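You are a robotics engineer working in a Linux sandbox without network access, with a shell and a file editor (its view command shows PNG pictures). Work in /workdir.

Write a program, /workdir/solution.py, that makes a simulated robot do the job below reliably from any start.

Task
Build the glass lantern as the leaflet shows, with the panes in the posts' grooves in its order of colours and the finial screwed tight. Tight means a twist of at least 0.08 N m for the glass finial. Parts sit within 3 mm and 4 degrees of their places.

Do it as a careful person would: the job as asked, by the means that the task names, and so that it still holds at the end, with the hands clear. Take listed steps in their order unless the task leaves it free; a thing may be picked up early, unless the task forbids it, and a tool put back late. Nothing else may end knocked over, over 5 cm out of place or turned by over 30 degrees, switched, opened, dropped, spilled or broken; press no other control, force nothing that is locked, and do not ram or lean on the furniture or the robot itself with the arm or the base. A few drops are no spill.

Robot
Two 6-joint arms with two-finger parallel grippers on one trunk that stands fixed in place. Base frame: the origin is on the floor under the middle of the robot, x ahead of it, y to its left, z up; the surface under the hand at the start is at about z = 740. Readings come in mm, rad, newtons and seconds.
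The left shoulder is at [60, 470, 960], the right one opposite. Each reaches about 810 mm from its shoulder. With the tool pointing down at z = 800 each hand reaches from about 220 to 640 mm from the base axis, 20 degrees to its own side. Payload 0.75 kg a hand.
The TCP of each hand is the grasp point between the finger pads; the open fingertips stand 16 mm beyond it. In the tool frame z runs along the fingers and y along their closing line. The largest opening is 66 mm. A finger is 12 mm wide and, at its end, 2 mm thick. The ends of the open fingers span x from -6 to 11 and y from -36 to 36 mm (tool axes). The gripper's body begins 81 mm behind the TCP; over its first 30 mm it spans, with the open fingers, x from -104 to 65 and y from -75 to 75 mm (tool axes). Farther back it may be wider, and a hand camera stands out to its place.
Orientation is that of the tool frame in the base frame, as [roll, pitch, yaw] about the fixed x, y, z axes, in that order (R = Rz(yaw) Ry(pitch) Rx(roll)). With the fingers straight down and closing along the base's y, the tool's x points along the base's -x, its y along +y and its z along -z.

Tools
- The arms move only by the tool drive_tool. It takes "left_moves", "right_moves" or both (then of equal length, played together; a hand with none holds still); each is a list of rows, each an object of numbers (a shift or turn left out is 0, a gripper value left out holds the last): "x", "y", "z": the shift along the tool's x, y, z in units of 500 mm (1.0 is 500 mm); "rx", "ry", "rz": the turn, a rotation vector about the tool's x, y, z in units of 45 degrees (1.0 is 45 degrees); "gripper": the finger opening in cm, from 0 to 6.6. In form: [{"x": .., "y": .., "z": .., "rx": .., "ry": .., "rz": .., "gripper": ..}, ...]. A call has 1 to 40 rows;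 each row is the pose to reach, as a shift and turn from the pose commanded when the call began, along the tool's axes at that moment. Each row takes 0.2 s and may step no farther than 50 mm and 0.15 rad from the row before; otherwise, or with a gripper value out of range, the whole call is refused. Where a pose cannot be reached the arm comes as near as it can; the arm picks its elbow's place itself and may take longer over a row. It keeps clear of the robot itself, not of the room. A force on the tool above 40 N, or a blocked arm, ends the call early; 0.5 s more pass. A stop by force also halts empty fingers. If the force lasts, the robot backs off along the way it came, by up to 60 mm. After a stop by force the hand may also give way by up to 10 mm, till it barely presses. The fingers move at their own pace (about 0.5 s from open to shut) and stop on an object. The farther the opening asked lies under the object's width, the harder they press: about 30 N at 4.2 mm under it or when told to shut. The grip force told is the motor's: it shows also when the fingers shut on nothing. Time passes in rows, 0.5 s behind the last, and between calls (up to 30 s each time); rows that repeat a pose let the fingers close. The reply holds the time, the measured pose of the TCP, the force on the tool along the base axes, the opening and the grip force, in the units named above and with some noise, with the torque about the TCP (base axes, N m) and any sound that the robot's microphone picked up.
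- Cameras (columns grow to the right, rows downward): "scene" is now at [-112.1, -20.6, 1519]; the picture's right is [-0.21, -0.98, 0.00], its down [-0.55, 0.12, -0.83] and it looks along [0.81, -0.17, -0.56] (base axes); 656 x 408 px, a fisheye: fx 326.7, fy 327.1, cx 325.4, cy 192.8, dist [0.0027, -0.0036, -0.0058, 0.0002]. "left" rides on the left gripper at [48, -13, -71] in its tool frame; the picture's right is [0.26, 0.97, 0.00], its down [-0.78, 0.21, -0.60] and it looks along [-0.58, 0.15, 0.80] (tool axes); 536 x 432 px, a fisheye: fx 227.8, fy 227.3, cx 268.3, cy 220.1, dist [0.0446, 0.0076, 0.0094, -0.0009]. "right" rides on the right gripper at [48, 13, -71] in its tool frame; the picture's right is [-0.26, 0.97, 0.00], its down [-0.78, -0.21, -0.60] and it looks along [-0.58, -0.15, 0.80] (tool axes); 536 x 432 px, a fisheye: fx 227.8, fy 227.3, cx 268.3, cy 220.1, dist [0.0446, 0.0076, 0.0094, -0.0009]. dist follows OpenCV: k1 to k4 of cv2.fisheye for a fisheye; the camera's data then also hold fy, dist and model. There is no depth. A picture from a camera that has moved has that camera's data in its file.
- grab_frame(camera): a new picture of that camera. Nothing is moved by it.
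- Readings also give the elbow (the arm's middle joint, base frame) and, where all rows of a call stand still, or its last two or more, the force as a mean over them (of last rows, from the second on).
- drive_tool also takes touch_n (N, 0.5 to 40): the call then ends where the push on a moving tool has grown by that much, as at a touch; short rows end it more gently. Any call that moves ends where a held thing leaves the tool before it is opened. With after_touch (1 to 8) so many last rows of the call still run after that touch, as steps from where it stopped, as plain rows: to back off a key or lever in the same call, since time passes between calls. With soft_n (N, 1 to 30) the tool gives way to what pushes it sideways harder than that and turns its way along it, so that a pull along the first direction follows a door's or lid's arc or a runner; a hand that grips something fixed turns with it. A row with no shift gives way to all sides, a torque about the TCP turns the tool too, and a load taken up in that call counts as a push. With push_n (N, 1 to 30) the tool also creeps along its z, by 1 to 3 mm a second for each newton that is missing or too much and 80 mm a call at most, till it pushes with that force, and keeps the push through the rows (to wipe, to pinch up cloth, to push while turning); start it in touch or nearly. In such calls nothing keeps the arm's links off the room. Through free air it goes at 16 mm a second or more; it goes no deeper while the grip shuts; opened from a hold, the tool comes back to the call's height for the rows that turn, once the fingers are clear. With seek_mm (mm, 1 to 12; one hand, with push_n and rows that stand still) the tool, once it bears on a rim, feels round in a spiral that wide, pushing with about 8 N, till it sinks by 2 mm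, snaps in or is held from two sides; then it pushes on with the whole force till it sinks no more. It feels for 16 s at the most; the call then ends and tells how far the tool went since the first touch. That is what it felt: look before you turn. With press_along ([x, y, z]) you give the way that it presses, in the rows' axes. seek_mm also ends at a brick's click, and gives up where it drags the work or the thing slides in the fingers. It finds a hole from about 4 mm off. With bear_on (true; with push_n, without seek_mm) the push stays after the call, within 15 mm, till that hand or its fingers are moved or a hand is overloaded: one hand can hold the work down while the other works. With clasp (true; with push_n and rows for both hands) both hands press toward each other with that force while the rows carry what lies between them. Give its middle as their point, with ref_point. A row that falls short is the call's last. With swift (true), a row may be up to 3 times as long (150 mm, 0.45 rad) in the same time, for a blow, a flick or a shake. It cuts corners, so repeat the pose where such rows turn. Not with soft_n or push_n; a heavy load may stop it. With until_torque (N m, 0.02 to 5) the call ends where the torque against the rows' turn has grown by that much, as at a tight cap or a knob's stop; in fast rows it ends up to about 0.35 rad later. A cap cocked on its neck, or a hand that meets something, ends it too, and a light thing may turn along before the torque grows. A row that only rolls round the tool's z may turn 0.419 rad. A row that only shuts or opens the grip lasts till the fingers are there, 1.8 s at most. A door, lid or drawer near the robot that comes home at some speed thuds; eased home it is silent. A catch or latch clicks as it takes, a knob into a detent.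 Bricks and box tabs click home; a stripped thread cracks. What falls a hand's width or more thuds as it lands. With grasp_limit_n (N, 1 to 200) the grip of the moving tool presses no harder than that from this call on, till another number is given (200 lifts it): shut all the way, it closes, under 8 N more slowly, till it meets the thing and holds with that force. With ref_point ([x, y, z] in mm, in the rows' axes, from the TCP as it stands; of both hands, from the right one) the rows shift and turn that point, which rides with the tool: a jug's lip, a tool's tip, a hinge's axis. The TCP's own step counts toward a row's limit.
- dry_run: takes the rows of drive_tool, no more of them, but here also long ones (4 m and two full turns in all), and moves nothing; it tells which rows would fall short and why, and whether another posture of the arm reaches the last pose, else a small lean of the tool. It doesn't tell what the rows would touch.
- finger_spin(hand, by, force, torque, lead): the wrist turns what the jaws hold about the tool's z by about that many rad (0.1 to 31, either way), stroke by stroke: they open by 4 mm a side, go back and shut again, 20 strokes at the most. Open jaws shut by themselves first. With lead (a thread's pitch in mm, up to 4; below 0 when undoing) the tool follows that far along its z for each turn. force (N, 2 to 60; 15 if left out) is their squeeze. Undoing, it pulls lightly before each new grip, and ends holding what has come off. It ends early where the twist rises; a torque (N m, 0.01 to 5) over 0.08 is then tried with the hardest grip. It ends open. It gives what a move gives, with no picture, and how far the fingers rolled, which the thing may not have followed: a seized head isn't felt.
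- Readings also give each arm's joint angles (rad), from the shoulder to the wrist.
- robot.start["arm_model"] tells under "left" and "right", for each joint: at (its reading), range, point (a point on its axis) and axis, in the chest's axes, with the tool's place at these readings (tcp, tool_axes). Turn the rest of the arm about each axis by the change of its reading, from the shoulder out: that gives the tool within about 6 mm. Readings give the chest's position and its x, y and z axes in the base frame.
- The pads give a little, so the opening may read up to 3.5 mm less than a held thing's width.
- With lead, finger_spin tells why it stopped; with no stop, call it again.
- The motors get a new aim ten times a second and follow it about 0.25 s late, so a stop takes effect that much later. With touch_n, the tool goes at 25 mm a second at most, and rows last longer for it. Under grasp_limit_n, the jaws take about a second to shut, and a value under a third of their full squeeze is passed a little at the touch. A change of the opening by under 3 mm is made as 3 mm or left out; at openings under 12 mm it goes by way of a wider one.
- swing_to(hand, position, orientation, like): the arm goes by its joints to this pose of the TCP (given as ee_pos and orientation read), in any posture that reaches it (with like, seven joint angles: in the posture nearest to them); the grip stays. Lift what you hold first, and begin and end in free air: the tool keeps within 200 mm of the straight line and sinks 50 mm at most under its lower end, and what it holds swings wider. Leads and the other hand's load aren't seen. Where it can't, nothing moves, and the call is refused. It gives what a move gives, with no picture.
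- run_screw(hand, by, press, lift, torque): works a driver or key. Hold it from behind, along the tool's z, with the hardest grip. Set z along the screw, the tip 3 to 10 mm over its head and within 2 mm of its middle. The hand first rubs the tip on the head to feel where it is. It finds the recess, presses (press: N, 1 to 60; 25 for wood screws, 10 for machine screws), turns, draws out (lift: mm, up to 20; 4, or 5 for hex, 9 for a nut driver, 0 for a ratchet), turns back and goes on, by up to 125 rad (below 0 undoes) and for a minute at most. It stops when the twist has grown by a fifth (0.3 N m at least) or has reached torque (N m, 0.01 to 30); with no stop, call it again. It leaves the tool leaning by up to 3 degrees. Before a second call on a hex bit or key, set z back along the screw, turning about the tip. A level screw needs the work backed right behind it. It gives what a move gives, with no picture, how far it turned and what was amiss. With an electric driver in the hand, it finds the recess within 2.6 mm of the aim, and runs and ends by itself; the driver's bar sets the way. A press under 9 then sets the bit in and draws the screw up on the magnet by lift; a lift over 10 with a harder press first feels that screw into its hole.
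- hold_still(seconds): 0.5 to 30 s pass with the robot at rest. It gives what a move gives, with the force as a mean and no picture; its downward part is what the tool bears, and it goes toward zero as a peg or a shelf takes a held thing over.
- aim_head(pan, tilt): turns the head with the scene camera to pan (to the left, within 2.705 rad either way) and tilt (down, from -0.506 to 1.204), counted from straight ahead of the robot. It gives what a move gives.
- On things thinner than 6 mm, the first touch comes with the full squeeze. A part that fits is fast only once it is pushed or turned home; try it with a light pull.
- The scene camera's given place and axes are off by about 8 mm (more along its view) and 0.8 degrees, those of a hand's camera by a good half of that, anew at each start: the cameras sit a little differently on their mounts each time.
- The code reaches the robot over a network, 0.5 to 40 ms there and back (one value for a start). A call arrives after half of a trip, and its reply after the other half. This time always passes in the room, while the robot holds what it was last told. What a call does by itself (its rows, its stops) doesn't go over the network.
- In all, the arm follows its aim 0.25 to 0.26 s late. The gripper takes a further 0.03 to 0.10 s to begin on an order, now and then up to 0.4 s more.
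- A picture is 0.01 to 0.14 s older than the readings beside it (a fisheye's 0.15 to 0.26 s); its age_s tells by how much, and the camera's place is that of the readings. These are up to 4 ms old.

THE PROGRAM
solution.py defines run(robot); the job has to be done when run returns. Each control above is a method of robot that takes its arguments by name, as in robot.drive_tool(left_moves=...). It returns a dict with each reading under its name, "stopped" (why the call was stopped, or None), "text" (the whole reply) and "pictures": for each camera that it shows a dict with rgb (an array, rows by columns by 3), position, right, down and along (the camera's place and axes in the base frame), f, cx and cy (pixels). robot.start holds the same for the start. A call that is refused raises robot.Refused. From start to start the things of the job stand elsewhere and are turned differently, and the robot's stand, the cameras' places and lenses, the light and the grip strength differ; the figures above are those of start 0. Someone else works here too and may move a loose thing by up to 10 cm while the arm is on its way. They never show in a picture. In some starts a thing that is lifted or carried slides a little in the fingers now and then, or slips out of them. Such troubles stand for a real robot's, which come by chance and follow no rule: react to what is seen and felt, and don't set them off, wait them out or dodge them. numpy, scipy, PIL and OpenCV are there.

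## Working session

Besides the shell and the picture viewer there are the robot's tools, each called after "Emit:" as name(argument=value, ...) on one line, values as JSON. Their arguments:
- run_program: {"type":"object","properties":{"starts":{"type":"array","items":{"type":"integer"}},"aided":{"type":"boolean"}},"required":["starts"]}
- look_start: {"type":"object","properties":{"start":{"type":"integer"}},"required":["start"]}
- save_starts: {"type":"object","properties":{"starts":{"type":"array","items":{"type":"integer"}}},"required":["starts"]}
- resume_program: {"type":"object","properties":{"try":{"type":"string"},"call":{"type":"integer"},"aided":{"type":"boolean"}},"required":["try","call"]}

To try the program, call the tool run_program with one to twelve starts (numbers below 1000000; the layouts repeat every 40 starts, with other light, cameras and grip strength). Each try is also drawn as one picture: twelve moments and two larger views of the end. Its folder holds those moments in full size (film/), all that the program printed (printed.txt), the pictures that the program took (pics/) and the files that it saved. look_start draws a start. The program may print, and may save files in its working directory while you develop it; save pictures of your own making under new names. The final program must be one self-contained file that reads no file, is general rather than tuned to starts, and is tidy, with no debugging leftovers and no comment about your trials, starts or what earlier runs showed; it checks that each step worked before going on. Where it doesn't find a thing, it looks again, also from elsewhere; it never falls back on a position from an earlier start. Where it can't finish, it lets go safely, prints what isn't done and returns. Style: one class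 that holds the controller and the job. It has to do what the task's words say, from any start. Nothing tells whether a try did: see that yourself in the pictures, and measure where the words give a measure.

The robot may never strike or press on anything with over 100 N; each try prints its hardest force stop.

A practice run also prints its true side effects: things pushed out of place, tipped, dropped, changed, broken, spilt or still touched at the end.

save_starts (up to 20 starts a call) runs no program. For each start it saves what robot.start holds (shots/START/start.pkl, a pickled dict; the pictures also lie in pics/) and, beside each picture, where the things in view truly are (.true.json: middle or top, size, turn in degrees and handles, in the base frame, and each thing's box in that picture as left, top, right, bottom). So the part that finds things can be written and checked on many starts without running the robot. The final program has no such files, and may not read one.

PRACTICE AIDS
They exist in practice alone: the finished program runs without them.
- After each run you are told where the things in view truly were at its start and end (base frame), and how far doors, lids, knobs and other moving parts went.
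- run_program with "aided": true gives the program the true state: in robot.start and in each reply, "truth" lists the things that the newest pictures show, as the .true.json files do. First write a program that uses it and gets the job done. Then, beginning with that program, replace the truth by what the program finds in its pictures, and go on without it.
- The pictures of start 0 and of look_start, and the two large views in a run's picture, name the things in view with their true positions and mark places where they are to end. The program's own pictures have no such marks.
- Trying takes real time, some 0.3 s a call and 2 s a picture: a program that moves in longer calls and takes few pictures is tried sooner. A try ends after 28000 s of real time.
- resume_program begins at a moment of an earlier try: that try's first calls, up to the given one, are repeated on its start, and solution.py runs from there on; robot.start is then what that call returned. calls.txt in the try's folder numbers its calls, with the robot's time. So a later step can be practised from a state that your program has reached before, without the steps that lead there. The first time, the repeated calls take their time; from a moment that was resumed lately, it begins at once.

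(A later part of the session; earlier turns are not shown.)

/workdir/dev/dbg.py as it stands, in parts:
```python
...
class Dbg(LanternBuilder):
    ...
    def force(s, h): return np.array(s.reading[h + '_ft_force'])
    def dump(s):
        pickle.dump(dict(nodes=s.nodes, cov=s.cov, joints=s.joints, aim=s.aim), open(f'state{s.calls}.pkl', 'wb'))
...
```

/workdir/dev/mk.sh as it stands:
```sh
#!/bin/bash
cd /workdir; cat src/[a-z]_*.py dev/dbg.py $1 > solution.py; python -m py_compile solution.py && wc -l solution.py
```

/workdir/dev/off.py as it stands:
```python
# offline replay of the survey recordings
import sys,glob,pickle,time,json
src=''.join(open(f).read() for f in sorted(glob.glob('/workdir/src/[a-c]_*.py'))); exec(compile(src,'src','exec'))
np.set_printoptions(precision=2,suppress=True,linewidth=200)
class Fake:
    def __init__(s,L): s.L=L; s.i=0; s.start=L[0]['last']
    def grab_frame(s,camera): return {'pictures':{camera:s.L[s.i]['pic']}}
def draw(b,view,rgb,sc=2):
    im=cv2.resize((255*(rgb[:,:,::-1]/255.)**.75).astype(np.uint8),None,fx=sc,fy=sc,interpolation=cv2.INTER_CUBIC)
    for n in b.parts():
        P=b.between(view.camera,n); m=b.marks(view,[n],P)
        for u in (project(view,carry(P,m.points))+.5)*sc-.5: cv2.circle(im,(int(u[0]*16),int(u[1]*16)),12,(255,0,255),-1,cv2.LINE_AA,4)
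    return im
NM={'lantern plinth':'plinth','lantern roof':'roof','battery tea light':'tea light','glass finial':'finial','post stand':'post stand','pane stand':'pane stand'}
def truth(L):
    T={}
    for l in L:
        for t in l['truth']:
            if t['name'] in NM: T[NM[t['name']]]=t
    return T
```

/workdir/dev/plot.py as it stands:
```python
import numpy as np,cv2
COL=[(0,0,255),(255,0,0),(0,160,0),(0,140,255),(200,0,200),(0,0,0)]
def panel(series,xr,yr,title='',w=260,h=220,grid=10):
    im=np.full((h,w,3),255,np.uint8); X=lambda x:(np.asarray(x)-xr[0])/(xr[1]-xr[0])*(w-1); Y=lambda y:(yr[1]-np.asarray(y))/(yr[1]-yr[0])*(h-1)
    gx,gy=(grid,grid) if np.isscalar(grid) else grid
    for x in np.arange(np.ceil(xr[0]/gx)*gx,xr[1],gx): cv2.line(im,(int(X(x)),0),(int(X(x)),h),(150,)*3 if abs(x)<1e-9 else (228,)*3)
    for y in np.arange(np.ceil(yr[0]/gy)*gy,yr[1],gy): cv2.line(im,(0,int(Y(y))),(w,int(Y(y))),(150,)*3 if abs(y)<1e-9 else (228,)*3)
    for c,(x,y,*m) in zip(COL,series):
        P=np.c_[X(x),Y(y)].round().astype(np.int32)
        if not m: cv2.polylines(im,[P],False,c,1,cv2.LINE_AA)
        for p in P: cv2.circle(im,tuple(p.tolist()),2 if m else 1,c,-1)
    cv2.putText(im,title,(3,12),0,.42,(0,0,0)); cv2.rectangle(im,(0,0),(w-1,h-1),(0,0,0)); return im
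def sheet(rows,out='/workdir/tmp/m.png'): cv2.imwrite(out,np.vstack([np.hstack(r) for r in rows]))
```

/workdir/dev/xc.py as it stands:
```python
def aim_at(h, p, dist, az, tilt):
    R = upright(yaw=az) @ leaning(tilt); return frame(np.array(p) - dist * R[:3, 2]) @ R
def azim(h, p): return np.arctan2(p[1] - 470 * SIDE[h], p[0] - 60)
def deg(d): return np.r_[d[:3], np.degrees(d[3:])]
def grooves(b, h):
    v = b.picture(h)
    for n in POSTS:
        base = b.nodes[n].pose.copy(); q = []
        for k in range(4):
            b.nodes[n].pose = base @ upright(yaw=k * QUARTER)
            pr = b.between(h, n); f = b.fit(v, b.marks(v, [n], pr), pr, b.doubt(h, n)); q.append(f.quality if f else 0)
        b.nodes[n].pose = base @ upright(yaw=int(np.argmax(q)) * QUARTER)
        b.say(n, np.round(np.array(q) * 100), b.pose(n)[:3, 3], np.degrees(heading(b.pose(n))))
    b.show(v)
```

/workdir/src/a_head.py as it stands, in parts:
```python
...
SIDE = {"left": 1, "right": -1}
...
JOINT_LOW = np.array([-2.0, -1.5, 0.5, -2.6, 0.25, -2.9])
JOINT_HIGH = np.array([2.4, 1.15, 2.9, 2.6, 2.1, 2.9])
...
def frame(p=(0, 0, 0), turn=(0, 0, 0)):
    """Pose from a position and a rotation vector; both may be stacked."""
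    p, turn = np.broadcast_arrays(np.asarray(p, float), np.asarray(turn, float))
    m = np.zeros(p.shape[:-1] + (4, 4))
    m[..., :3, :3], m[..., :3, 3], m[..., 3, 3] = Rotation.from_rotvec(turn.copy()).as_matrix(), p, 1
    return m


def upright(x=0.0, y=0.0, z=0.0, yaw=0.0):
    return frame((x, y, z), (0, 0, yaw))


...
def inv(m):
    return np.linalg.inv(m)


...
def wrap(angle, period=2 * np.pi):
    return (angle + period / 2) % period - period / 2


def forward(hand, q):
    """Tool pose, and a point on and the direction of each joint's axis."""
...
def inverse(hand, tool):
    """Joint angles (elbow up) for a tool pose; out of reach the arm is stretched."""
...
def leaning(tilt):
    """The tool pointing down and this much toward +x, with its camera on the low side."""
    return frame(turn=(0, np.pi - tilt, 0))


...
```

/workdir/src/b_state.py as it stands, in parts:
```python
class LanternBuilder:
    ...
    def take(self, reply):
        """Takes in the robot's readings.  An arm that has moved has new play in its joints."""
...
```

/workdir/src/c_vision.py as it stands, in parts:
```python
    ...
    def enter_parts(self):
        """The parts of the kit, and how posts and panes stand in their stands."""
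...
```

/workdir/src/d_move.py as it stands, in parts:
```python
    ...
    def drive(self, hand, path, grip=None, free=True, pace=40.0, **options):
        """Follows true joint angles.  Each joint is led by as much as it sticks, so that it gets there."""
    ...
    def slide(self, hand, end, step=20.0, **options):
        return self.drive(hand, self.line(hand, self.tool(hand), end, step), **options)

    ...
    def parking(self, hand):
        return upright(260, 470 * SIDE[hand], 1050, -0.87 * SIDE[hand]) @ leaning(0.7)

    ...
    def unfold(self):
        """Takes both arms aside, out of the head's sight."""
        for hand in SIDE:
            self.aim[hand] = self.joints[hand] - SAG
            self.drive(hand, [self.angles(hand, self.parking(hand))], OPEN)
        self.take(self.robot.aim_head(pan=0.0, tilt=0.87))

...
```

```bash
cd /workdir; for s in 3 49; do grep -v "look\|post [0-3] \[" runs/011_start$s/dbg.txt | cut -c1-330 | sed 's/  */ /g' | grep -v '^left\|^right\|^chest\|^head' | tail -28; grep -c NO runs/011_start$s/dbg.txt; done
```

```text
[41 57s] REPLY drive_tool {} None | left hand out of reach, approached as far as the arm can: row 4 (row 4: the arm would meet the other arm; short by 5.0 mm and 0.035 rad) left joints allow a turn about the tool's z of: [4.887, -1.047]
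[43 58s] REPLY drive_tool {} None | left hand out of reach, approached as far as the arm can: row 1 (row 1: the arm would meet the other arm; short by 3.0 mm and 0.017 rad) left joints allow a turn about the tool's z of: [4.887, -1.047]
[46 60s] REPLY drive_tool {} None | left hand out of reach, approached as far as the arm can: row 1 (row 1: the arm would meet the other arm; short by 3.0 mm and 0.0 rad) left joints allow a turn about the tool's z of: [4.887, -1.047]
[48 61s] TRIAL 2 [ 4.3 0.2 7.8 1.9 -2.5 -0. ] kin [4.4 0.3 7.9] seen [ 5. -0. 7.7 1.6 -2.5 0.1] hand [ 1.5 1.6 -2. 1.9 -0.5 -0. ] F [1.2 0.9 0. ] plinth [342.2 33.1]
[57 72s] TRIAL 3 [ 5.2 -0.3 7.5 4.5 -5.6 0.3] kin [-0.6 0.6 -6.2] seen [ 0.2 -0. -6.1 4.9 -4.5 -0.1] hand [ 1.1 1.3 -1.9 1.5 -0.3 0.2] F [-0.7 2.1 2.8] plinth [340.8 35.6]
[61 75s] REPLY drive_tool {} None | left hand out of reach, approached as far as the arm can: row 2 (row 2: the arm would meet the other arm; short by 7.0 mm and 0.0 rad) left joints allow a turn about the tool's z of: [4.712, -1.222]
[64 77s] REPLY drive_tool {} None | left hand out of reach, approached as far as the arm can: row 1 (row 1: the arm would meet the other arm; short by 5.0 mm and 0.017 rad) left joints allow a turn about the tool's z of: [4.712, -1.222]
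[66 78s] TRIAL 4 [ 3.3 0.5 12.1 0. -0.3 -0.3] kin [ 3.7 0.6 12.2] seen [ 4. -0.3 12. -0.5 -0.5 -0.2] hand [ 1.6 0.1 -1.9 1. -0.5 0.4] F [-0.6 0.1 0.1] plinth [340.4 36.6]
[75 90s] TRIAL 5 [ 3.7 -5.3 6.8 4.8 -5. -0.9] kin [-0.4 -0.5 -5.3] seen [ 0.2 -0.2 -5. 5.3 -4.8 -0.1] hand [ 1.2 1.1 -1.9 1.4 -0.3 0.3] F [ 0.5 -0.5 1.3] plinth [339.5 39.1]
[79 94s] REPLY drive_tool {} None | left hand out of reach, approached as far as the arm can: row 6 (row 6: the arm would meet the other arm; short by 3.0 mm and 0.0 rad) left joints allow a turn about the tool's z of: [4.887, -1.222]
[82 96s] REPLY drive_tool {} None | left hand out of reach, approached as far as the arm can: row 3 (row 3: the arm would meet the other arm; short by 5.0 mm and 0.0 rad) left joints allow a turn about the tool's z of: [4.887, -1.222]
[84 97s] TRIAL 6 [ 1.9 -1.3 8.2 -0.6 -0.2 -0.1] kin [1.5 1.1 5.4] seen [ 1.5 0.8 5.6 -0.7 -0.1 -0.4] hand [ 1.5 0.1 -1.8 1. -0.4 0.4] F [-0.5 0.1 -0.1] plinth [339.4 40.6]
[93 107s] TRIAL 7 [ 4.5 3.1 2.8 4.8 -5.2 -0.2] kin [2.6 1.9 0.1] seen [ 3.1 1.7 0. 5.2 -4.4 -0.6] hand [-0. -0.1 -1.6 0.8 0.5 0.1] F [ 0.1 -1.9 11. ] plinth [338.7 43.9]
[100 112s] REPLY drive_tool {} None | left hand out of reach, approached as far as the arm can: row 5 (row 5: the arm would meet the other arm; short by 3.0 mm and 0.0 rad) left joints allow a turn about the tool's z of: [0.524, -1.047]
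[102 114s] TRIAL 8 [ 0.4 -1.1 4.5 -0.2 0.3 -0.1] kin [ 2.8 -0.5 1.7] seen [ 3. -1.2 1.9 -0.3 -0. 0.2] hand [ 0.8 -0.6 -1.5 0.6 -0. 0.1] F [ 1. -2.9 1.6] plinth [338.8 45.4]
[111 124s] TRIAL 9 [ 0.4 1.9 4.6 5.1 -4.6 0.2] kin [ 0.5 0.3 -5.5] seen [ 0.4 -0.1 -5.2 4.7 -5.5 0. ] hand [ 1.4 -1.1 -1.4 0.1 -0.5 0.3] F [-0.3 -0.7 1.8] plinth [338.9 45.9]
[114 128s] TRIAL home [ -0.1 0.3 -13.9 0.1 -0.2 0.4] [-0.8 -0.2 3.7]
[115 128s] REPLY drive_tool {} None | left hand out of reach, approached as far as the arm can: row 1 (row 1: the arm would meet the other arm; short by 5.0 mm and 0.0 rad) left joints allow a turn about the tool's z of: [0.524, 0.0]
[115 129s] TRIAL push [ 0.1 0.3 -13.9 0.1 -0.2 0.4] [-2. 0.1 4.7] .3]
[116 129s] REPLY drive_tool {} None | left hand out of reach, approached as far as the arm can: row 1 (row 1: the arm would meet the other arm; short by 4.0 mm and 0.0 rad) left joints allow a turn about the tool's z of: [0.524, 0.0]
[116 130s] TRIAL push [ 0.1 0.3 -13.9 0.1 -0.2 0.4] [-1.8 0.6 3.5] .3]
[117 130s] REPLY drive_tool {} None | left hand out of reach, approached as far as the arm can: row 1 (row 1: the arm would meet the other arm; short by 5.0 mm and 0.0 rad) left joints allow a turn about the tool's z of: [0.524, 0.0]
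[117 131s] TRIAL push [ 0.1 0.3 -13.9 0.1 -0.2 0.4] [-1.1 0.1 4. ] .3]
[119 131s] TRIAL home [ -0.1 0.1 -13.8 -0. -0. 0.4] [-1.1 0.1 4. ]
[123 134s] TRIAL open [ -8.8 2.3 -12.6 1.5 0.4 3.5] [([279.0, 69.0, 814.0], -67.0, 0), ([505.0, 194.0, 812.0], -80.0, 0), ([515.0, 140.0, 812.0], 11.0, 0), ([525.0, 86.0, 812.0], -169.0, 0)]
[126 136s] TRIAL poke 6 [ -7.4 2.1 -12.6 4.2 0.2 7.1] [338. 53.2] ([279.0, 69.0, 814.0], -67.0, 0)
[129 139s] TRIAL poke 10 [ -7.8 1.5 -13.1 3.8 -0.5 5.1] [338. 53.9] ([278.0, 72.0, 815.0], -67.0, 4)
[132 142s] TRIAL poke 0 [ -7.9 1.2 -13. 3.5 0.2 10.5] [338.1 53.9] ([279.0, 69.0, 814.0], -67.0, 0)
18
[4 7s] search plinth [399.6 -0.6 0. ] 0.63
[4 7s] search roof [378.3 171.6 0.1] 0.59
[4 7s] search pane stand [ 533.3 -251.6 1.6] 0.54
[4 7s] search post stand [568.9 186.2 1.7] 0.56
[6 7s] search tea light [ 639.2 -225.6 0.1] 0.35
[6 7s] search finial [ 434.2 -249.1 0.1] 0.55
[15 22s] err [ 3.4 -2.1 -2.2 0.2 -0.1 0.6]
[16 23s] width 17.3 33.4 [-0.5 0.7 2.5]
[30 45s] TRIAL 0 [-1.3 -3.5 -0.8 -0.1 0.7 -0.4] kin [ 0.4 3.1 -1. ] seen [ 0.1 2.2 -1.6 0.4 0.5 -0.6] hand [-0.8 -0.6 -0.1 0.3 0.5 -0.1] F [1.4 0.1 3.1] plinth [410.6 8.6]
[39 54s] TRIAL 1 [-0.3 0.7 2.2 4.5 -4.5 0.4] kin [2.9 3.2 0.2] seen [ 2.8 -1. -0.9 2.9 -5.6 -0.3] hand [-1.2 -5.3 -0.4 -2.7 0.6 -0.3] F [-0.1 1.3 4.9] plinth [410.3 8.8]
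[48 61s] TRIAL 2 [ 0.9 -2.2 3.8 -0.5 -0.1 -0.2] kin [ 3.8 -1.6 -1.4] seen [ 3.7 -3.2 -0.7 -0.5 -0.1 -0.9] hand [-0.7 -7. 0.4 -4. 0.4 -0.3] F [-2. 0.9 6.4] plinth [410.5 8.9]
[57 71s] TRIAL 3 [ 4.4 -3.2 3.2 4.7 -5.2 -0.5] kin [-0. 0.9 -2. ] seen [-0.1 0.5 -2.1 4.9 -5.2 -0.2] hand [-0.8 -7.4 0.5 -4.4 0.4 -0.3] F [-1.5 3.4 4.9] plinth [410.2 8.9]
[66 79s] TRIAL 4 [-0.7 -1.8 4.3 -0.2 0.3 -0.5] kin [ 3.1 1.1 -0.6] seen [ 2.3 -0.5 -0.8 -0.2 -0.4 -0.1] hand [-0.5 -8.1 0.6 -4.8 0.2 -0.2] F [ 0.3 -0.4 4.5] plinth [410.6 8.5]
[75 88s] TRIAL 5 [ 2.9 0.6 4.7 5. -5.3 -0.4] kin [-0.6 -0.2 -5.9] seen [-0.5 0.1 -6.1 5.1 -5. 0.2] hand [-0.1 -8.1 0.6 -4.8 -0.1 -0. ] F [-1.9 2.4 1.1] plinth [410.5 8.9]
[84 96s] TRIAL 6 [ 0.6 -0.5 4. -0.2 0.1 -0.2] kin [ 0.9 3.4 -1.3] seen [ 0.9 1.1 -0.8 -0.7 0.4 -0.3] hand [ -0.5 -10.4 1. -5.9 0.2 -0. ] F [-1.7 -0.8 6.9] plinth [410.3 8.7]
[93 106s] TRIAL 7 [ 1.1 1.5 3.4 5. -4.9 0. ] kin [-0.8 -0.2 -6.1] seen [-0.1 0.2 -6.4 4.9 -5.3 -0.2] hand [ -0.3 -10. 0.7 -6.1 0.1 -0.1] F [-0.8 1.5 0.4] plinth [410.2 9.4]
[96 110s] TRIAL home [ -0.8 0.4 -14.7 0.1 -0.1 -0.1] [-2. 1.5 5.6]
[97 112s] TRIAL push [ -0.2 2.8 -14.6 0.6 -0.1 -0.1] [-1.8 3.5 8.8] ]
[98 112s] TRIAL push [ 1.1 5.8 -14.8 1.1 -0.4 -0.2] [-2.1 4.3 13.4] joints allow a turn about the tool's z of: [4.538, -1.396]
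[99 113s] TRIAL push [ 2.2 9.1 -15. 1.6 -0.7 -0.3] [-1.9 4.8 17.4] joints allow a turn about the tool's z of: [4.538, -1.396]
[101 113s] TRIAL home [ 0.5 8.5 -13.9 2.2 0.7 -0.6] [-1.9 4.8 17.4]
[105 116s] TRIAL open [ -0.4 -0.3 -14.6 -0. -0.2 0.1] [([363.0, 55.0, 814.0], -91.0, 0), ([558.0, 223.0, 812.0], -83.0, 0), ([565.0, 168.0, 812.0], 7.0, 0), ([572.0, 114.0, 812.0], -173.0, 0)]
[108 119s] TRIAL poke 6 [ 0.1 -0.8 -14.3 -0.4 -2.2 -0.2] [410.1 8.7] ([363.0, 57.0, 815.0], -91.0, 2)
[111 121s] TRIAL poke 10 [ 0.3 -0.9 -14. -0.4 -3.7 -0.5] [410.2 8.8] ([363.0, 59.0, 815.0], -91.0, 4)
[114 123s] TRIAL poke 0 [ -0.4 -1.1 -13.2 -0.8 -0.3 0.1] [410.2 8.9] ([363.0, 55.0, 814.0], -91.0, 0)
5
```

```bash
cd /workdir
cat > dev/x4.py <<'E'
def job(b):
    b.enter_parts(); b.unfold(); rng = np.random.default_rng(int(b.reading['left_ee_pos'][0] * 10))
    send = b.send
    def spy(hand, commands, grip=None, **o):
        e = dict(h=hand, aim=b.aim[hand].copy(), q0=b.joints[hand].copy(), cmds=np.array(commands), tag=b.tag); r = send(hand, commands, grip, **o); e['q1'] = b.joints[hand].copy(); e['f'] = b.force(hand); e['text'] = r['text'][-300:]; b.log.append(e); return r
    b.send = spy
    for h in SIDE:
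        for i in range(5):
            while True:
                p = np.array([rng.uniform(330, 450), SIDE[h] * rng.uniform(-30, 100), rng.uniform(950, 1000)])
                X = upright(*p, azim(h, p) + rng.uniform(-1.3, 1.3)) @ leaning(rng.uniform(0.2, .7)); q = inverse(h, X)
                if (q > JOINT_LOW + .1).all() and (q < JOINT_HIGH).all(): break
            b.tag = 'big'; b.drive(h, [q])
            q0 = b.joints[h].copy(); T = forward(h, q0)[0]
            b.take(b.robot.swing_to(hand=h, position=T[:3, 3].tolist(), orientation=Rotation.from_matrix(T[:3, :3]).as_euler('xyz').tolist(), like=np.insert(q0, 2, 0).tolist()))
            b.aim[h] = q0.copy(); b.log.append(dict(tag='anchor', h=h, q=q0))
            for j in range(14):
                Y = frame(rng.normal(size=3) * [2, 2, 4] * (4 if j % 7 == 0 else 1)) @ X; b.tag = 'small'
                b.slide(h, Y, 1.5 if j % 2 else 20); b.log[-1]['want'] = inverse(h, Y)
        b.tag = 'big'; b.drive(h, [inverse(h, b.parking(h))])
E
dev/mk.sh "dev/xc.py dev/x4.py"
```

```text
907 solution.py
```

Emit:
run_program(starts=[3,49])

```text
start 3: the program ran to its end; ended at 259 s after 165 calls; force stops 0; side effects: none; picture: runs/012_start3/film.png
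truly, at the start (base frame, mm): lantern plinth middle [343.0, 26.0, 755.0], turned -67.0 degrees; grooved corner post middle [495.0, 248.0, 812.0], turned -80.0 degrees; grooved corner post middle [505.0, 194.0, 812.0], turned -80.0 degrees; grooved corner post middle [515.0, 140.0, 812.0], turned 10.0 degrees; grooved corner post middle [525.0, 86.0, 812.0], turned -170.0 degrees; teal lantern pane middle [434.0, -230.0, 802.0], turned -113.0 degrees; yellow lantern pane middle [361.0, -198.0, 802.0], turned -113.0 degrees; red lantern pane middle [387.0, -332.0, 802.0], turned -113.0 degrees; blue lantern pane middle [316.0, -301.0, 802.0], turned -113.0 degrees; battery tea light middle [443.0, -98.0, 759.0], turned -115.0 degrees; lantern roof middle [314.0, 195.0, 765.0], turned -102.0 degrees; glass finial middle [503.0, 2.0, 754.0], turned -179.0 degrees; pane stand middle [374.0, -265.0, 753.0], turned -113.0 degrees; lantern leaflet middle [701.0, -125.0, 873.0], turned -88.0 degrees; post stand middle [510.0, 167.0, 751.0], turned -80.0 degrees
truly, at the end (base frame, mm): lantern plinth middle [343.0, 26.0, 755.0], turned -67.0 degrees; grooved corner post middle [495.0, 248.0, 812.0], turned -80.0 degrees; grooved corner post middle [505.0, 194.0, 812.0], turned -80.0 degrees; grooved corner post middle [515.0, 140.0, 812.0], turned 10.0 degrees; grooved corner post middle [525.0, 86.0, 812.0], turned -170.0 degrees; teal lantern pane middle [434.0, -230.0, 802.0], turned -113.0 degrees; yellow lantern pane middle [361.0, -198.0, 802.0], turned -113.0 degrees; red lantern pane middle [387.0, -332.0, 802.0], turned -113.0 degrees; blue lantern pane middle [316.0, -301.0, 802.0], turned -113.0 degrees; battery tea light middle [443.0, -98.0, 759.0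], turned -115.0 degrees; lantern roof middle [314.0, 195.0, 765.0], turned -102.0 degrees; glass finial middle [503.0, 2.0, 754.0], turned -179.0 degrees; pane stand middle [374.0, -265.0, 753.0], turned -113.0 degrees

start 49: the program ran to its end; ended at 283 s after 165 calls; force stops 0; side effects: none; picture: runs/012_start49/film.png
truly, at the start (base frame, mm): lantern plinth middle [406.0, 11.0, 755.0], turned -91.0 degrees; grooved corner post middle [552.0, 277.0, 812.0], turned -83.0 degrees; grooved corner post middle [559.0, 223.0, 812.0], turned -83.0 degrees; grooved corner post middle [566.0, 168.0, 812.0], turned 7.0 degrees; grooved corner post middle [573.0, 114.0, 812.0], turned -173.0 degrees; teal lantern pane middle [573.0, -180.0, 802.0], turned -89.0 degrees; yellow lantern pane middle [493.0, -182.0, 802.0], turned -89.0 degrees; red lantern pane middle [571.0, -292.0, 802.0], turned -89.0 degrees; blue lantern pane middle [495.0, -293.0, 802.0], turned -89.0 degrees; battery tea light middle [634.0, -207.0, 759.0], turned -113.0 degrees; lantern roof middle [373.0, 181.0, 765.0], turned -84.0 degrees; glass finial middle [432.0, -236.0, 754.0], turned -3.0 degrees; pane stand middle [532.0, -237.0, 753.0], turned -89.0 degrees
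truly, at the end (base frame, mm): lantern plinth middle [406.0, 11.0, 755.0], turned -91.0 degrees; grooved corner post middle [552.0, 277.0, 812.0], turned -83.0 degrees; grooved corner post middle [559.0, 223.0, 812.0], turned -83.0 degrees; grooved corner post middle [566.0, 168.0, 812.0], turned 7.0 degrees; grooved corner post middle [573.0, 114.0, 812.0], turned -173.0 degrees; teal lantern pane middle [573.0, -180.0, 802.0], turned -89.0 degrees; yellow lantern pane middle [493.0, -182.0, 802.0], turned -89.0 degrees; red lantern pane middle [571.0, -292.0, 802.0], turned -89.0 degrees; blue lantern pane middle [495.0, -293.0, 802.0], turned -89.0 degrees; lantern roof middle [373.0, 181.0, 765.0], turned -84.0 degrees; glass finial middle [432.0, -236.0, 754.0], turned -3.0 degrees
```

```bash
cd /workdir/dev; cat > b3.py <<'E'
from off import *
from plot import *
np.set_printoptions(precision=1)
D=[]
for s in (3,49):
    L=pickle.load(open(f'/workdir/runs/012_start{s}/log.pkl','rb')); G=None
    for e in L:
        h=e['h']
        if e['tag']=='anchor': C=forward(h,e['q'])[0]; G=[]; D.append(G); continue
        if e['tag']=='big': continue
        back=inv(forward(h,e['aim'])[0]); cm=np.array([inverse(h,C@back@forward(h,q)[0]) for q in e['cmds']])
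        e['c0']=inverse(h,C); C=forward(h,cm[-1])[0]; e['cm']=cm; e['s']=s; G.append(e)
pickle.dump(D,open('/workdir/tmp/small.pkl','wb'))
rows=[]
for G in D:
    h=G[0]['h']; E=np.array([forward(h,e['q1'])[0][:3,3]-forward(h,e['want'])[0][:3,3] for e in G if 'want' in e]); Q=np.array([e['q1']-e['want'] for e in G if 'want' in e])*1000
    print(G[0]['s'],h,G[0]['q0'],'rms',np.sqrt((E**2).mean(0)),np.sqrt((Q**2).mean(0)))
for k in (0,6,11,17):
    G=D[k]; rows.append([panel([([ (e['q1']-e['q0'])[j]*1000 for e in G],[(e['q1']-e['cm'][-1])[j]*1000 for e in G],1)],(-30,30),(-20,40),f'{k} j{j+1} lag vs move') for j in range(6)])
sheet(rows)
E
python b3.py
```

```text
3 left [ 0.9  0.4  1.5  0.2  0.9 -0.4] rms [0.7 1.4 1.1] [1.7 2.  4.7 5.3 4.1 3.1]
3 left [ 0.7  0.4  1.3  0.3  1.  -0.8] rms [0.8 1.2 1.2] [1.3 3.1 7.9 3.2 6.2 4.4]
3 left [ 0.8  0.7  1.   0.3  1.5 -1.3] rms [1.1 1.1 1.1] [1.4 3.9 6.7 2.6 5.1 3.4]
3 left [ 0.9  0.5  1.4  0.   0.6 -0. ] rms [0.8 1.6 1.5] [2.  4.7 8.5 6.6 5.5 8.7]
3 left [ 0.9  0.5  1.2 -0.1  1.2  0.4] rms [1.3 1.  2.3] [ 2.6  4.2 10.9  3.   8.4  5.7]
3 right [ 0.9  0.5  1.1 -0.1  1.4  0.9] rms [0.5 1.3 1. ] [1.6 3.6 7.5 2.5 5.1 4.3]
3 right [ 0.9  0.3  1.6 -0.2  0.9  0.5] rms [0.7 1.  1.3] [2.2 2.5 4.7 6.3 4.  6.1]
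3 right [ 0.8  0.2  1.7  0.5  0.9 -1.1] rms [1.  1.  1.5] [1.8 4.  5.1 3.2 3.7 4.5]
3 right [ 0.7  0.5  1.2  0.5  1.4 -1.6] rms [1.2 1.1 1. ] [1.8 2.7 6.1 2.5 5.6 4.8]
3 right [ 0.7  0.2  1.8  0.5  0.7 -0.9] rms [1.1 0.8 2.2] [2.8 2.7 4.7 5.3 5.7 6.8]
49 left [ 0.8  0.4  1.5  0.3  0.7 -0.5] rms [0.7 0.7 0.8] [2.4 2.6 5.5 8.2 6.3 9. ]
49 left [ 0.7  0.4  1.6  0.7  0.9 -1.4] rms [1.  0.9 0.9] [2.1 2.7 5.1 3.1 5.2 4.9]
49 left [ 0.8  0.2  1.6  0.1  0.6 -0.1] rms [0.6 1.  1.2] [2.5 2.8 3.8 7.3 6.1 8.2]
49 left [ 1.   0.5  1.2 -0.1  1.2  0.6] rms [0.9 0.7 1.8] [1.8 3.5 3.4 2.2 3.7 2.6]
49 left [ 0.8  0.5  1.2  0.2  1.3 -0.9] rms [0.7 0.6 1.9] [2.2 4.  8.  4.4 7.  3.5]
49 right [ 0.9  0.8  0.6  0.1  1.5 -0.5] rms [0.7 0.8 6.1] [ 1.7 11.1 12.7  2.8 10.   2.7]
49 right [ 0.9  0.5  1.3 -0.1  1.   0.3] rms [0.9 1.  1.1] [2.1 4.4 5.6 5.1 6.7 4.5]
49 right [ 0.9  0.5  1.2 -0.2  1.4  1.3] rms [0.9 0.7 1. ] [2.4 1.9 4.  2.9 4.8 3.7]
49 right [ 1.2  0.5  1.1 -0.6  1.2  1.3] rms [0.8 1.1 1.4] [1.9 6.3 8.3 2.6 6.5 1.5]
49 right [ 1.1  0.4  1.3 -0.7  1.1  1.3] rms [0.9 0.8 1.5] [1.6 3.8 7.7 3.6 5.2 4.9]
```

View /workdir/tmp/m.png

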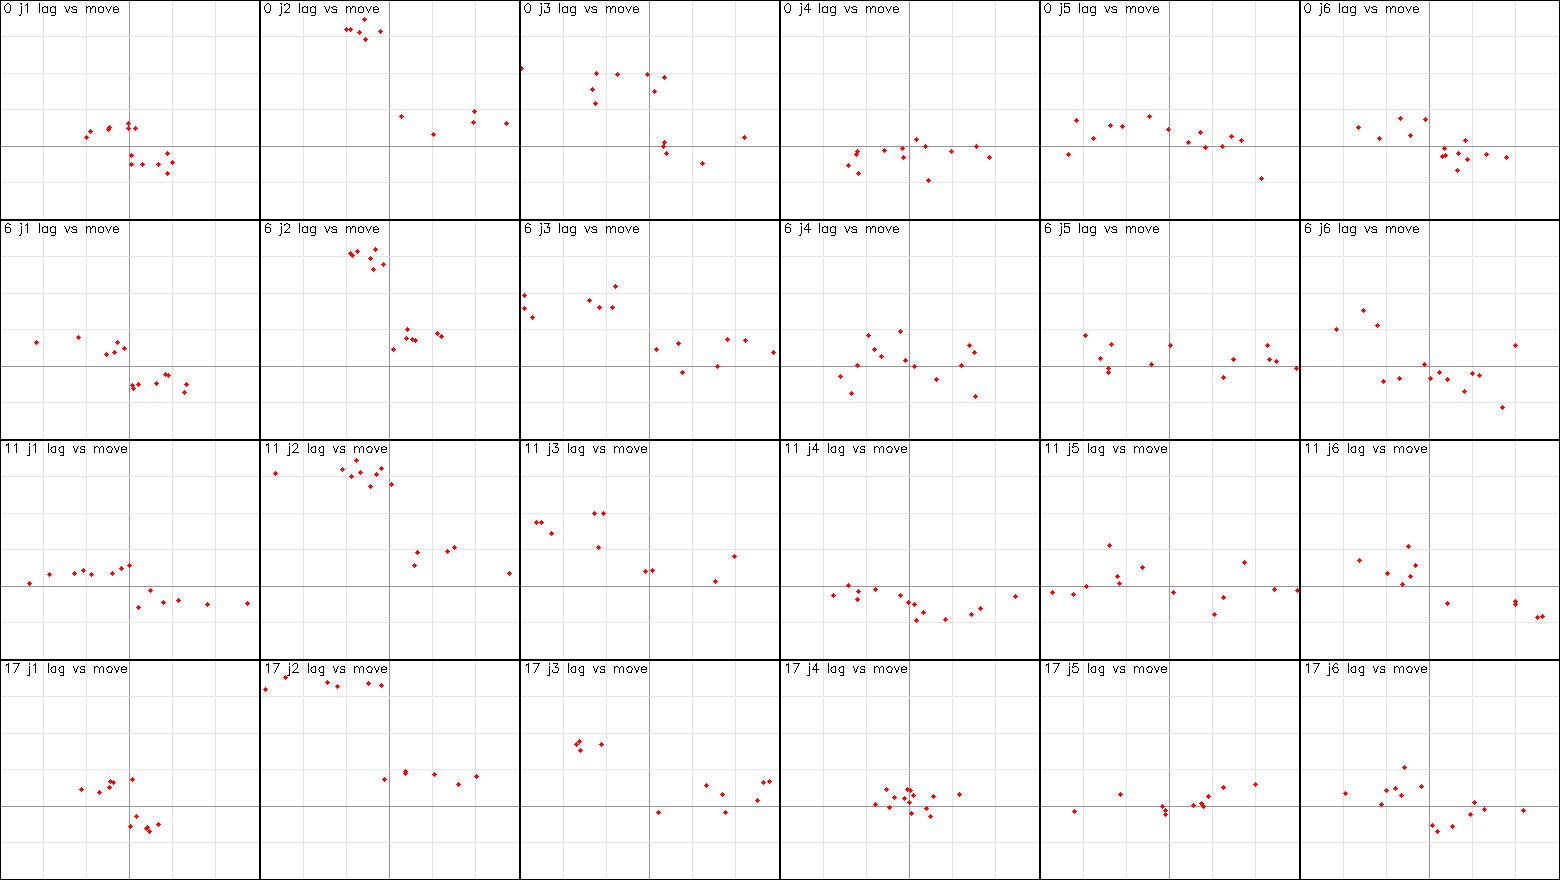

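```bash
cd /workdir/dev; cat > b4.py <<'E'
from off import *
np.set_printoptions(precision=2)
M=pickle.load(open('/workdir/runs/005_start3/mv.pkl','rb'))
for m in M[:8]: print(m['tag'],m['st']['right_ee_pos'],m['st']['right_joint angles'])
D=pickle.load(open('/workdir/tmp/small.pkl','rb'))
# residual after hysteresis model, in cartesian base axes
R=[];C=[];N=[]
ST=np.array([4.7,12.5,7,1.2,1.5,4])/1000
for G in D:
    r=[];c=[]
    for e in G:
        if np.abs(e['q1']-e['q0'])[[0,1,2,5]].min()<0.002: continue
        r.append(e['q1']-e['cm'][-1]+ST*np.sign(e['q1']-e['q0'])); c.append(e)
    if len(r)<4: continue
    r=np.array(r); r-=r.mean(0)
    for x,e in zip(r,c):
        T=forward(e['h'],e['cm'][-1])[0]; T2=forward(e['h'],e['cm'][-1]+x)[0]
        R.append(np.r_[T2[:3,3]-T[:3,3],1000*Rotation.from_matrix(T2[:3,:3]@T[:3,:3].T).as_rotvec(),x*1000]); C.append(np.r_[T[:3,3],Rotation.from_matrix(T[:3,:3]).as_euler('xyz')]); N.append(len(e['cm']))
R=np.array(R);C=np.array(C);N=np.array(N); print(len(R),R.std(0)); print(R[N<=2].std(0),R[N>2].std(0))
for per in (.5,1,2): print(per,[round(np.corrcoef(wrap(C[:,i],per),R[:,i])[0,1],2) for i in range(3)])
for per in (.01,np.radians(1),np.radians(.5),.005): print(per,[[round(np.corrcoef(wrap(C[:,i],per),R[:,j])[0,1],2) for j in range(3,6)] for i in range(3,6)])
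print(np.corrcoef(R[:,:6].T))
E
python b4.py | sed 's/np.float64//g'
```

```text
swing [329.4, -248.5, 992.0] [0.689, 0.009, 0.0, 1.791, -0.002, 1.37, 0.691]
grip [329.1, -248.8, 991.7] [0.689, 0.007, 0.0, 1.792, -0.002, 1.368, 0.691]
grip [328.9, -248.8, 991.6] [0.689, 0.007, 0.0, 1.794, 0.0, 1.368, 0.689]
grip [328.6, -248.5, 991.6] [0.689, 0.007, 0.0, 1.794, 0.002, 1.368, 0.689]
grip [329.1, -248.4, 991.3] [0.688, 0.005, 0.0, 1.798, 0.0, 1.361, 0.689]
grip [328.5, -249.8, 991.3] [0.688, 0.005, 0.0, 1.798, -0.002, 1.368, 0.689]
grip [328.1, -249.8, 991.4] [0.688, 0.003, 0.0, 1.798, 0.0, 1.37, 0.689]
grip [328.9, -249.1, 991.6] [0.688, 0.003, 0.0, 1.798, 0.0, 1.365, 0.689]
133 [0.59 0.73 1.37 3.12 2.8  2.48 1.62 3.31 4.23 3.45 4.01 4.33]
[0.57 0.76 1.07 2.37 2.39 2.33 1.79 2.85 3.76 3.27 3.6  4.43] [0.6  0.71 1.54 3.52 2.99 2.53 1.49 3.56 4.5  3.56 4.24 4.26]
0.5 [(0.04), (-0.02), (0.0)]
1 [(-0.03), (-0.15), (-0.01)]
2 [(0.09), (-0.11), (-0.05)]
0.01 [[(0.03), (0.03), (0.07)], [(0.06), (-0.24), (-0.01)], [(-0.03), (0.04), (0.08)]]
0.017453292519943295 [[(0.13), (-0.05), (0.04)], [(-0.12), (-0.06), (0.04)], [(0.07), (-0.07), (-0.02)]]
0.008726646259971648 [[(-0.07), (-0.01), (-0.03)], [(0.01), (0.06), (0.1)], [(0.02), (0.11), (0.11)]]
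0.005 [[(0.16), (0.01), (0.09)], [(0.01), (0.25), (0.04)], [(0.02), (-0.04), (0.0)]]
[[ 1.   -0.13  0.11 -0.09 -0.04 -0.01]
 [-0.13  1.   -0.15  0.15  0.05  0.02]
 [ 0.11 -0.15  1.   -0.36 -0.52 -0.03]
 [-0.09  0.15 -0.36  1.    0.32 -0.03]
 [-0.04  0.05 -0.52  0.32  1.    0.1 ]
 [-0.01  0.02 -0.03 -0.03  0.1   1.  ]]
```

```bash
cd /workdir/dev; cat > b5.py <<'E'
from off import *
np.set_printoptions(precision=2)
D=pickle.load(open('/workdir/tmp/small.pkl','rb'))
for s in (3,49):
  X=[];Y=[];F=[]
  for G in D:
    if G[0]['s']!=s: continue
    x=[];y=[]
    for e in G:
        T,p,a=forward(e['h'],e['q1']); J=np.c_[np.cross(a,(T[:3,3]-p)/1000),a].T
        x.append(np.linalg.inv(J.T)[:3]*(e['q1']-e['cm'][-1])); y.append(e['f'])
    x=np.array(x);y=np.array(y); F.append(y.mean(0)); X.append((x-x.mean(0)).reshape(-1,6)); Y.append((y-y.mean(0)).ravel())
  X=np.concatenate(X);Y=np.concatenate(Y); k=np.linalg.lstsq(X,Y,rcond=None)[0]; print(s,k,Y.std(),(Y-X@k).std(),np.mean(F,0),np.std(F,0))
E
python b5.py; grep -n "TRIAL 0" -B9 ../runs/011_start49/dbg.txt | cut -c1-260
```

```text
3 [ 10.01  30.86  29.66 -18.74 -38.15   9.01] 1.6669924851594955 0.7052761761381547 [ 0.19  0.11 -0.26] [0.42 0.34 0.12]
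49 [-0. -0. -0.  0. -0.  0.] 1.5999080543309123 1.5963158048849044 [ 0.37  0.05 -0.24] [0.39 0.53 0.22]
19-[16 23s] width 17.3 33.4 [-0.5  0.7  2.5]
20-[18 26s] look 9 left post stand 217 q0.80 c0.74 s4, post 3 325 q0.89 c0.79 s0
21-[20 30s] look 10 left plinth 311 q0.93 c0.93 s1, roof 357 q0.69 c0.91 s4, pane stand 239 q0.67 c0.79 s1, post 3 301 q0.84 c0.73 s1
22-[22 37s] look 11 right plinth 196 q0.65 c0.87 s5, plinth 459 q0.78 c0.87 s5, roof 200 q0.61 c0.90 s5, post stand 332 q0.55 c0.73 s3, post 3 190 q0.89 c0.76 s5
23-[24 39s] look 12 left plinth 356 q0.91 c0.91 s1, roof 399 q0.63 c0.92 s2, pane stand 145 q0.66 c0.87 s1, post 3 289 q0.79 c0.72 s0
24-[26 43s] look 13 left plinth 325 q0.91 c0.92 s1, roof 399 q0.56 c0.98 s1, post 3 296 q0.76 c0.73 s0
25-[27 43s] look 14 right plinth 418 q0.76 c0.86 s2, roof 150 q0.67 c0.89 s3, post stand 227 q0.56 c0.76 s1, post 3 193 q0.78 c0.72 s8
26-[29 45s] look 15 left plinth 351 q0.88 c0.92 s2, roof 410 q0.59 c0.98 s0, pane stand 82 q0.71 c0.75 s0, post 3 298 q0.69 c0.73 s1
27-[30 45s] look 16 right plinth 420 q0.73 c0.88 s4, roof 155 q0.66 c0.89 s0, post stand 220 q0.57 c0.80 s1, post 3 193 q0.32 c0.69 s2 NO
28:[30 45s] TRIAL 0 [-1.3 -3.5 -0.8 -0.1  0.7 -0.4] kin [ 0.4  3.1 -1. ] seen [ 0.1  2.2 -1.6  0.4  0.5 -0.6] hand [-0.8 -0.6 -0.1  0.3  0.5 -0.1] F [1.4 0.1 3.1] plinth [410.6   8.6]
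```

```bash
cd /workdir; ls; ls src dev; wc -l src/* dev/*.py
```

```text
__pycache__
dev
pics
runs
shots
solution.py
src
start0
tmp
dev:
a1.py
a2.py
a3.py
a4.py
a5.py
a6.py
a7.py
a8.py
a9.py
b1.py
b2.py
b3.py
b4.py
b5.py
ba.py
base.py
dbg.py
e1.py
e2.py
e3.py
fing.py
layouts.json
mk.sh
montage.py
o1.py
off.py
plot.py
sh.py
tab.py
vis.py
x1.py
x2.py
x3.py
x4.py
xc.py

src:
a_head.py
b_state.py
c_vision.py
d_move.py
   285 src/a_head.py
   133 src/b_state.py
   264 src/c_vision.py
   145 src/d_move.py
    14 dev/a1.py
     6 dev/a2.py
    21 dev/a3.py
    28 dev/a4.py
    24 dev/a5.py
    20 dev/a6.py
    14 dev/a7.py
    18 dev/a8.py
    48 dev/a9.py
    11 dev/b1.py
    15 dev/b2.py
    20 dev/b3.py
    22 dev/b4.py
    13 dev/b5.py
    49 dev/ba.py
    58 dev/base.py
    46 dev/dbg.py
    30 dev/e1.py
    26 dev/e2.py
    16 dev/e3.py
    47 dev/fing.py
    12 dev/montage.py
    23 dev/o1.py
    20 dev/off.py
    13 dev/plot.py
    14 dev/sh.py
    23 dev/tab.py
   150 dev/vis.py
    49 dev/x1.py
    26 dev/x2.py
    48 dev/x3.py
    20 dev/x4.py
    14 dev/xc.py
  1785 total
```

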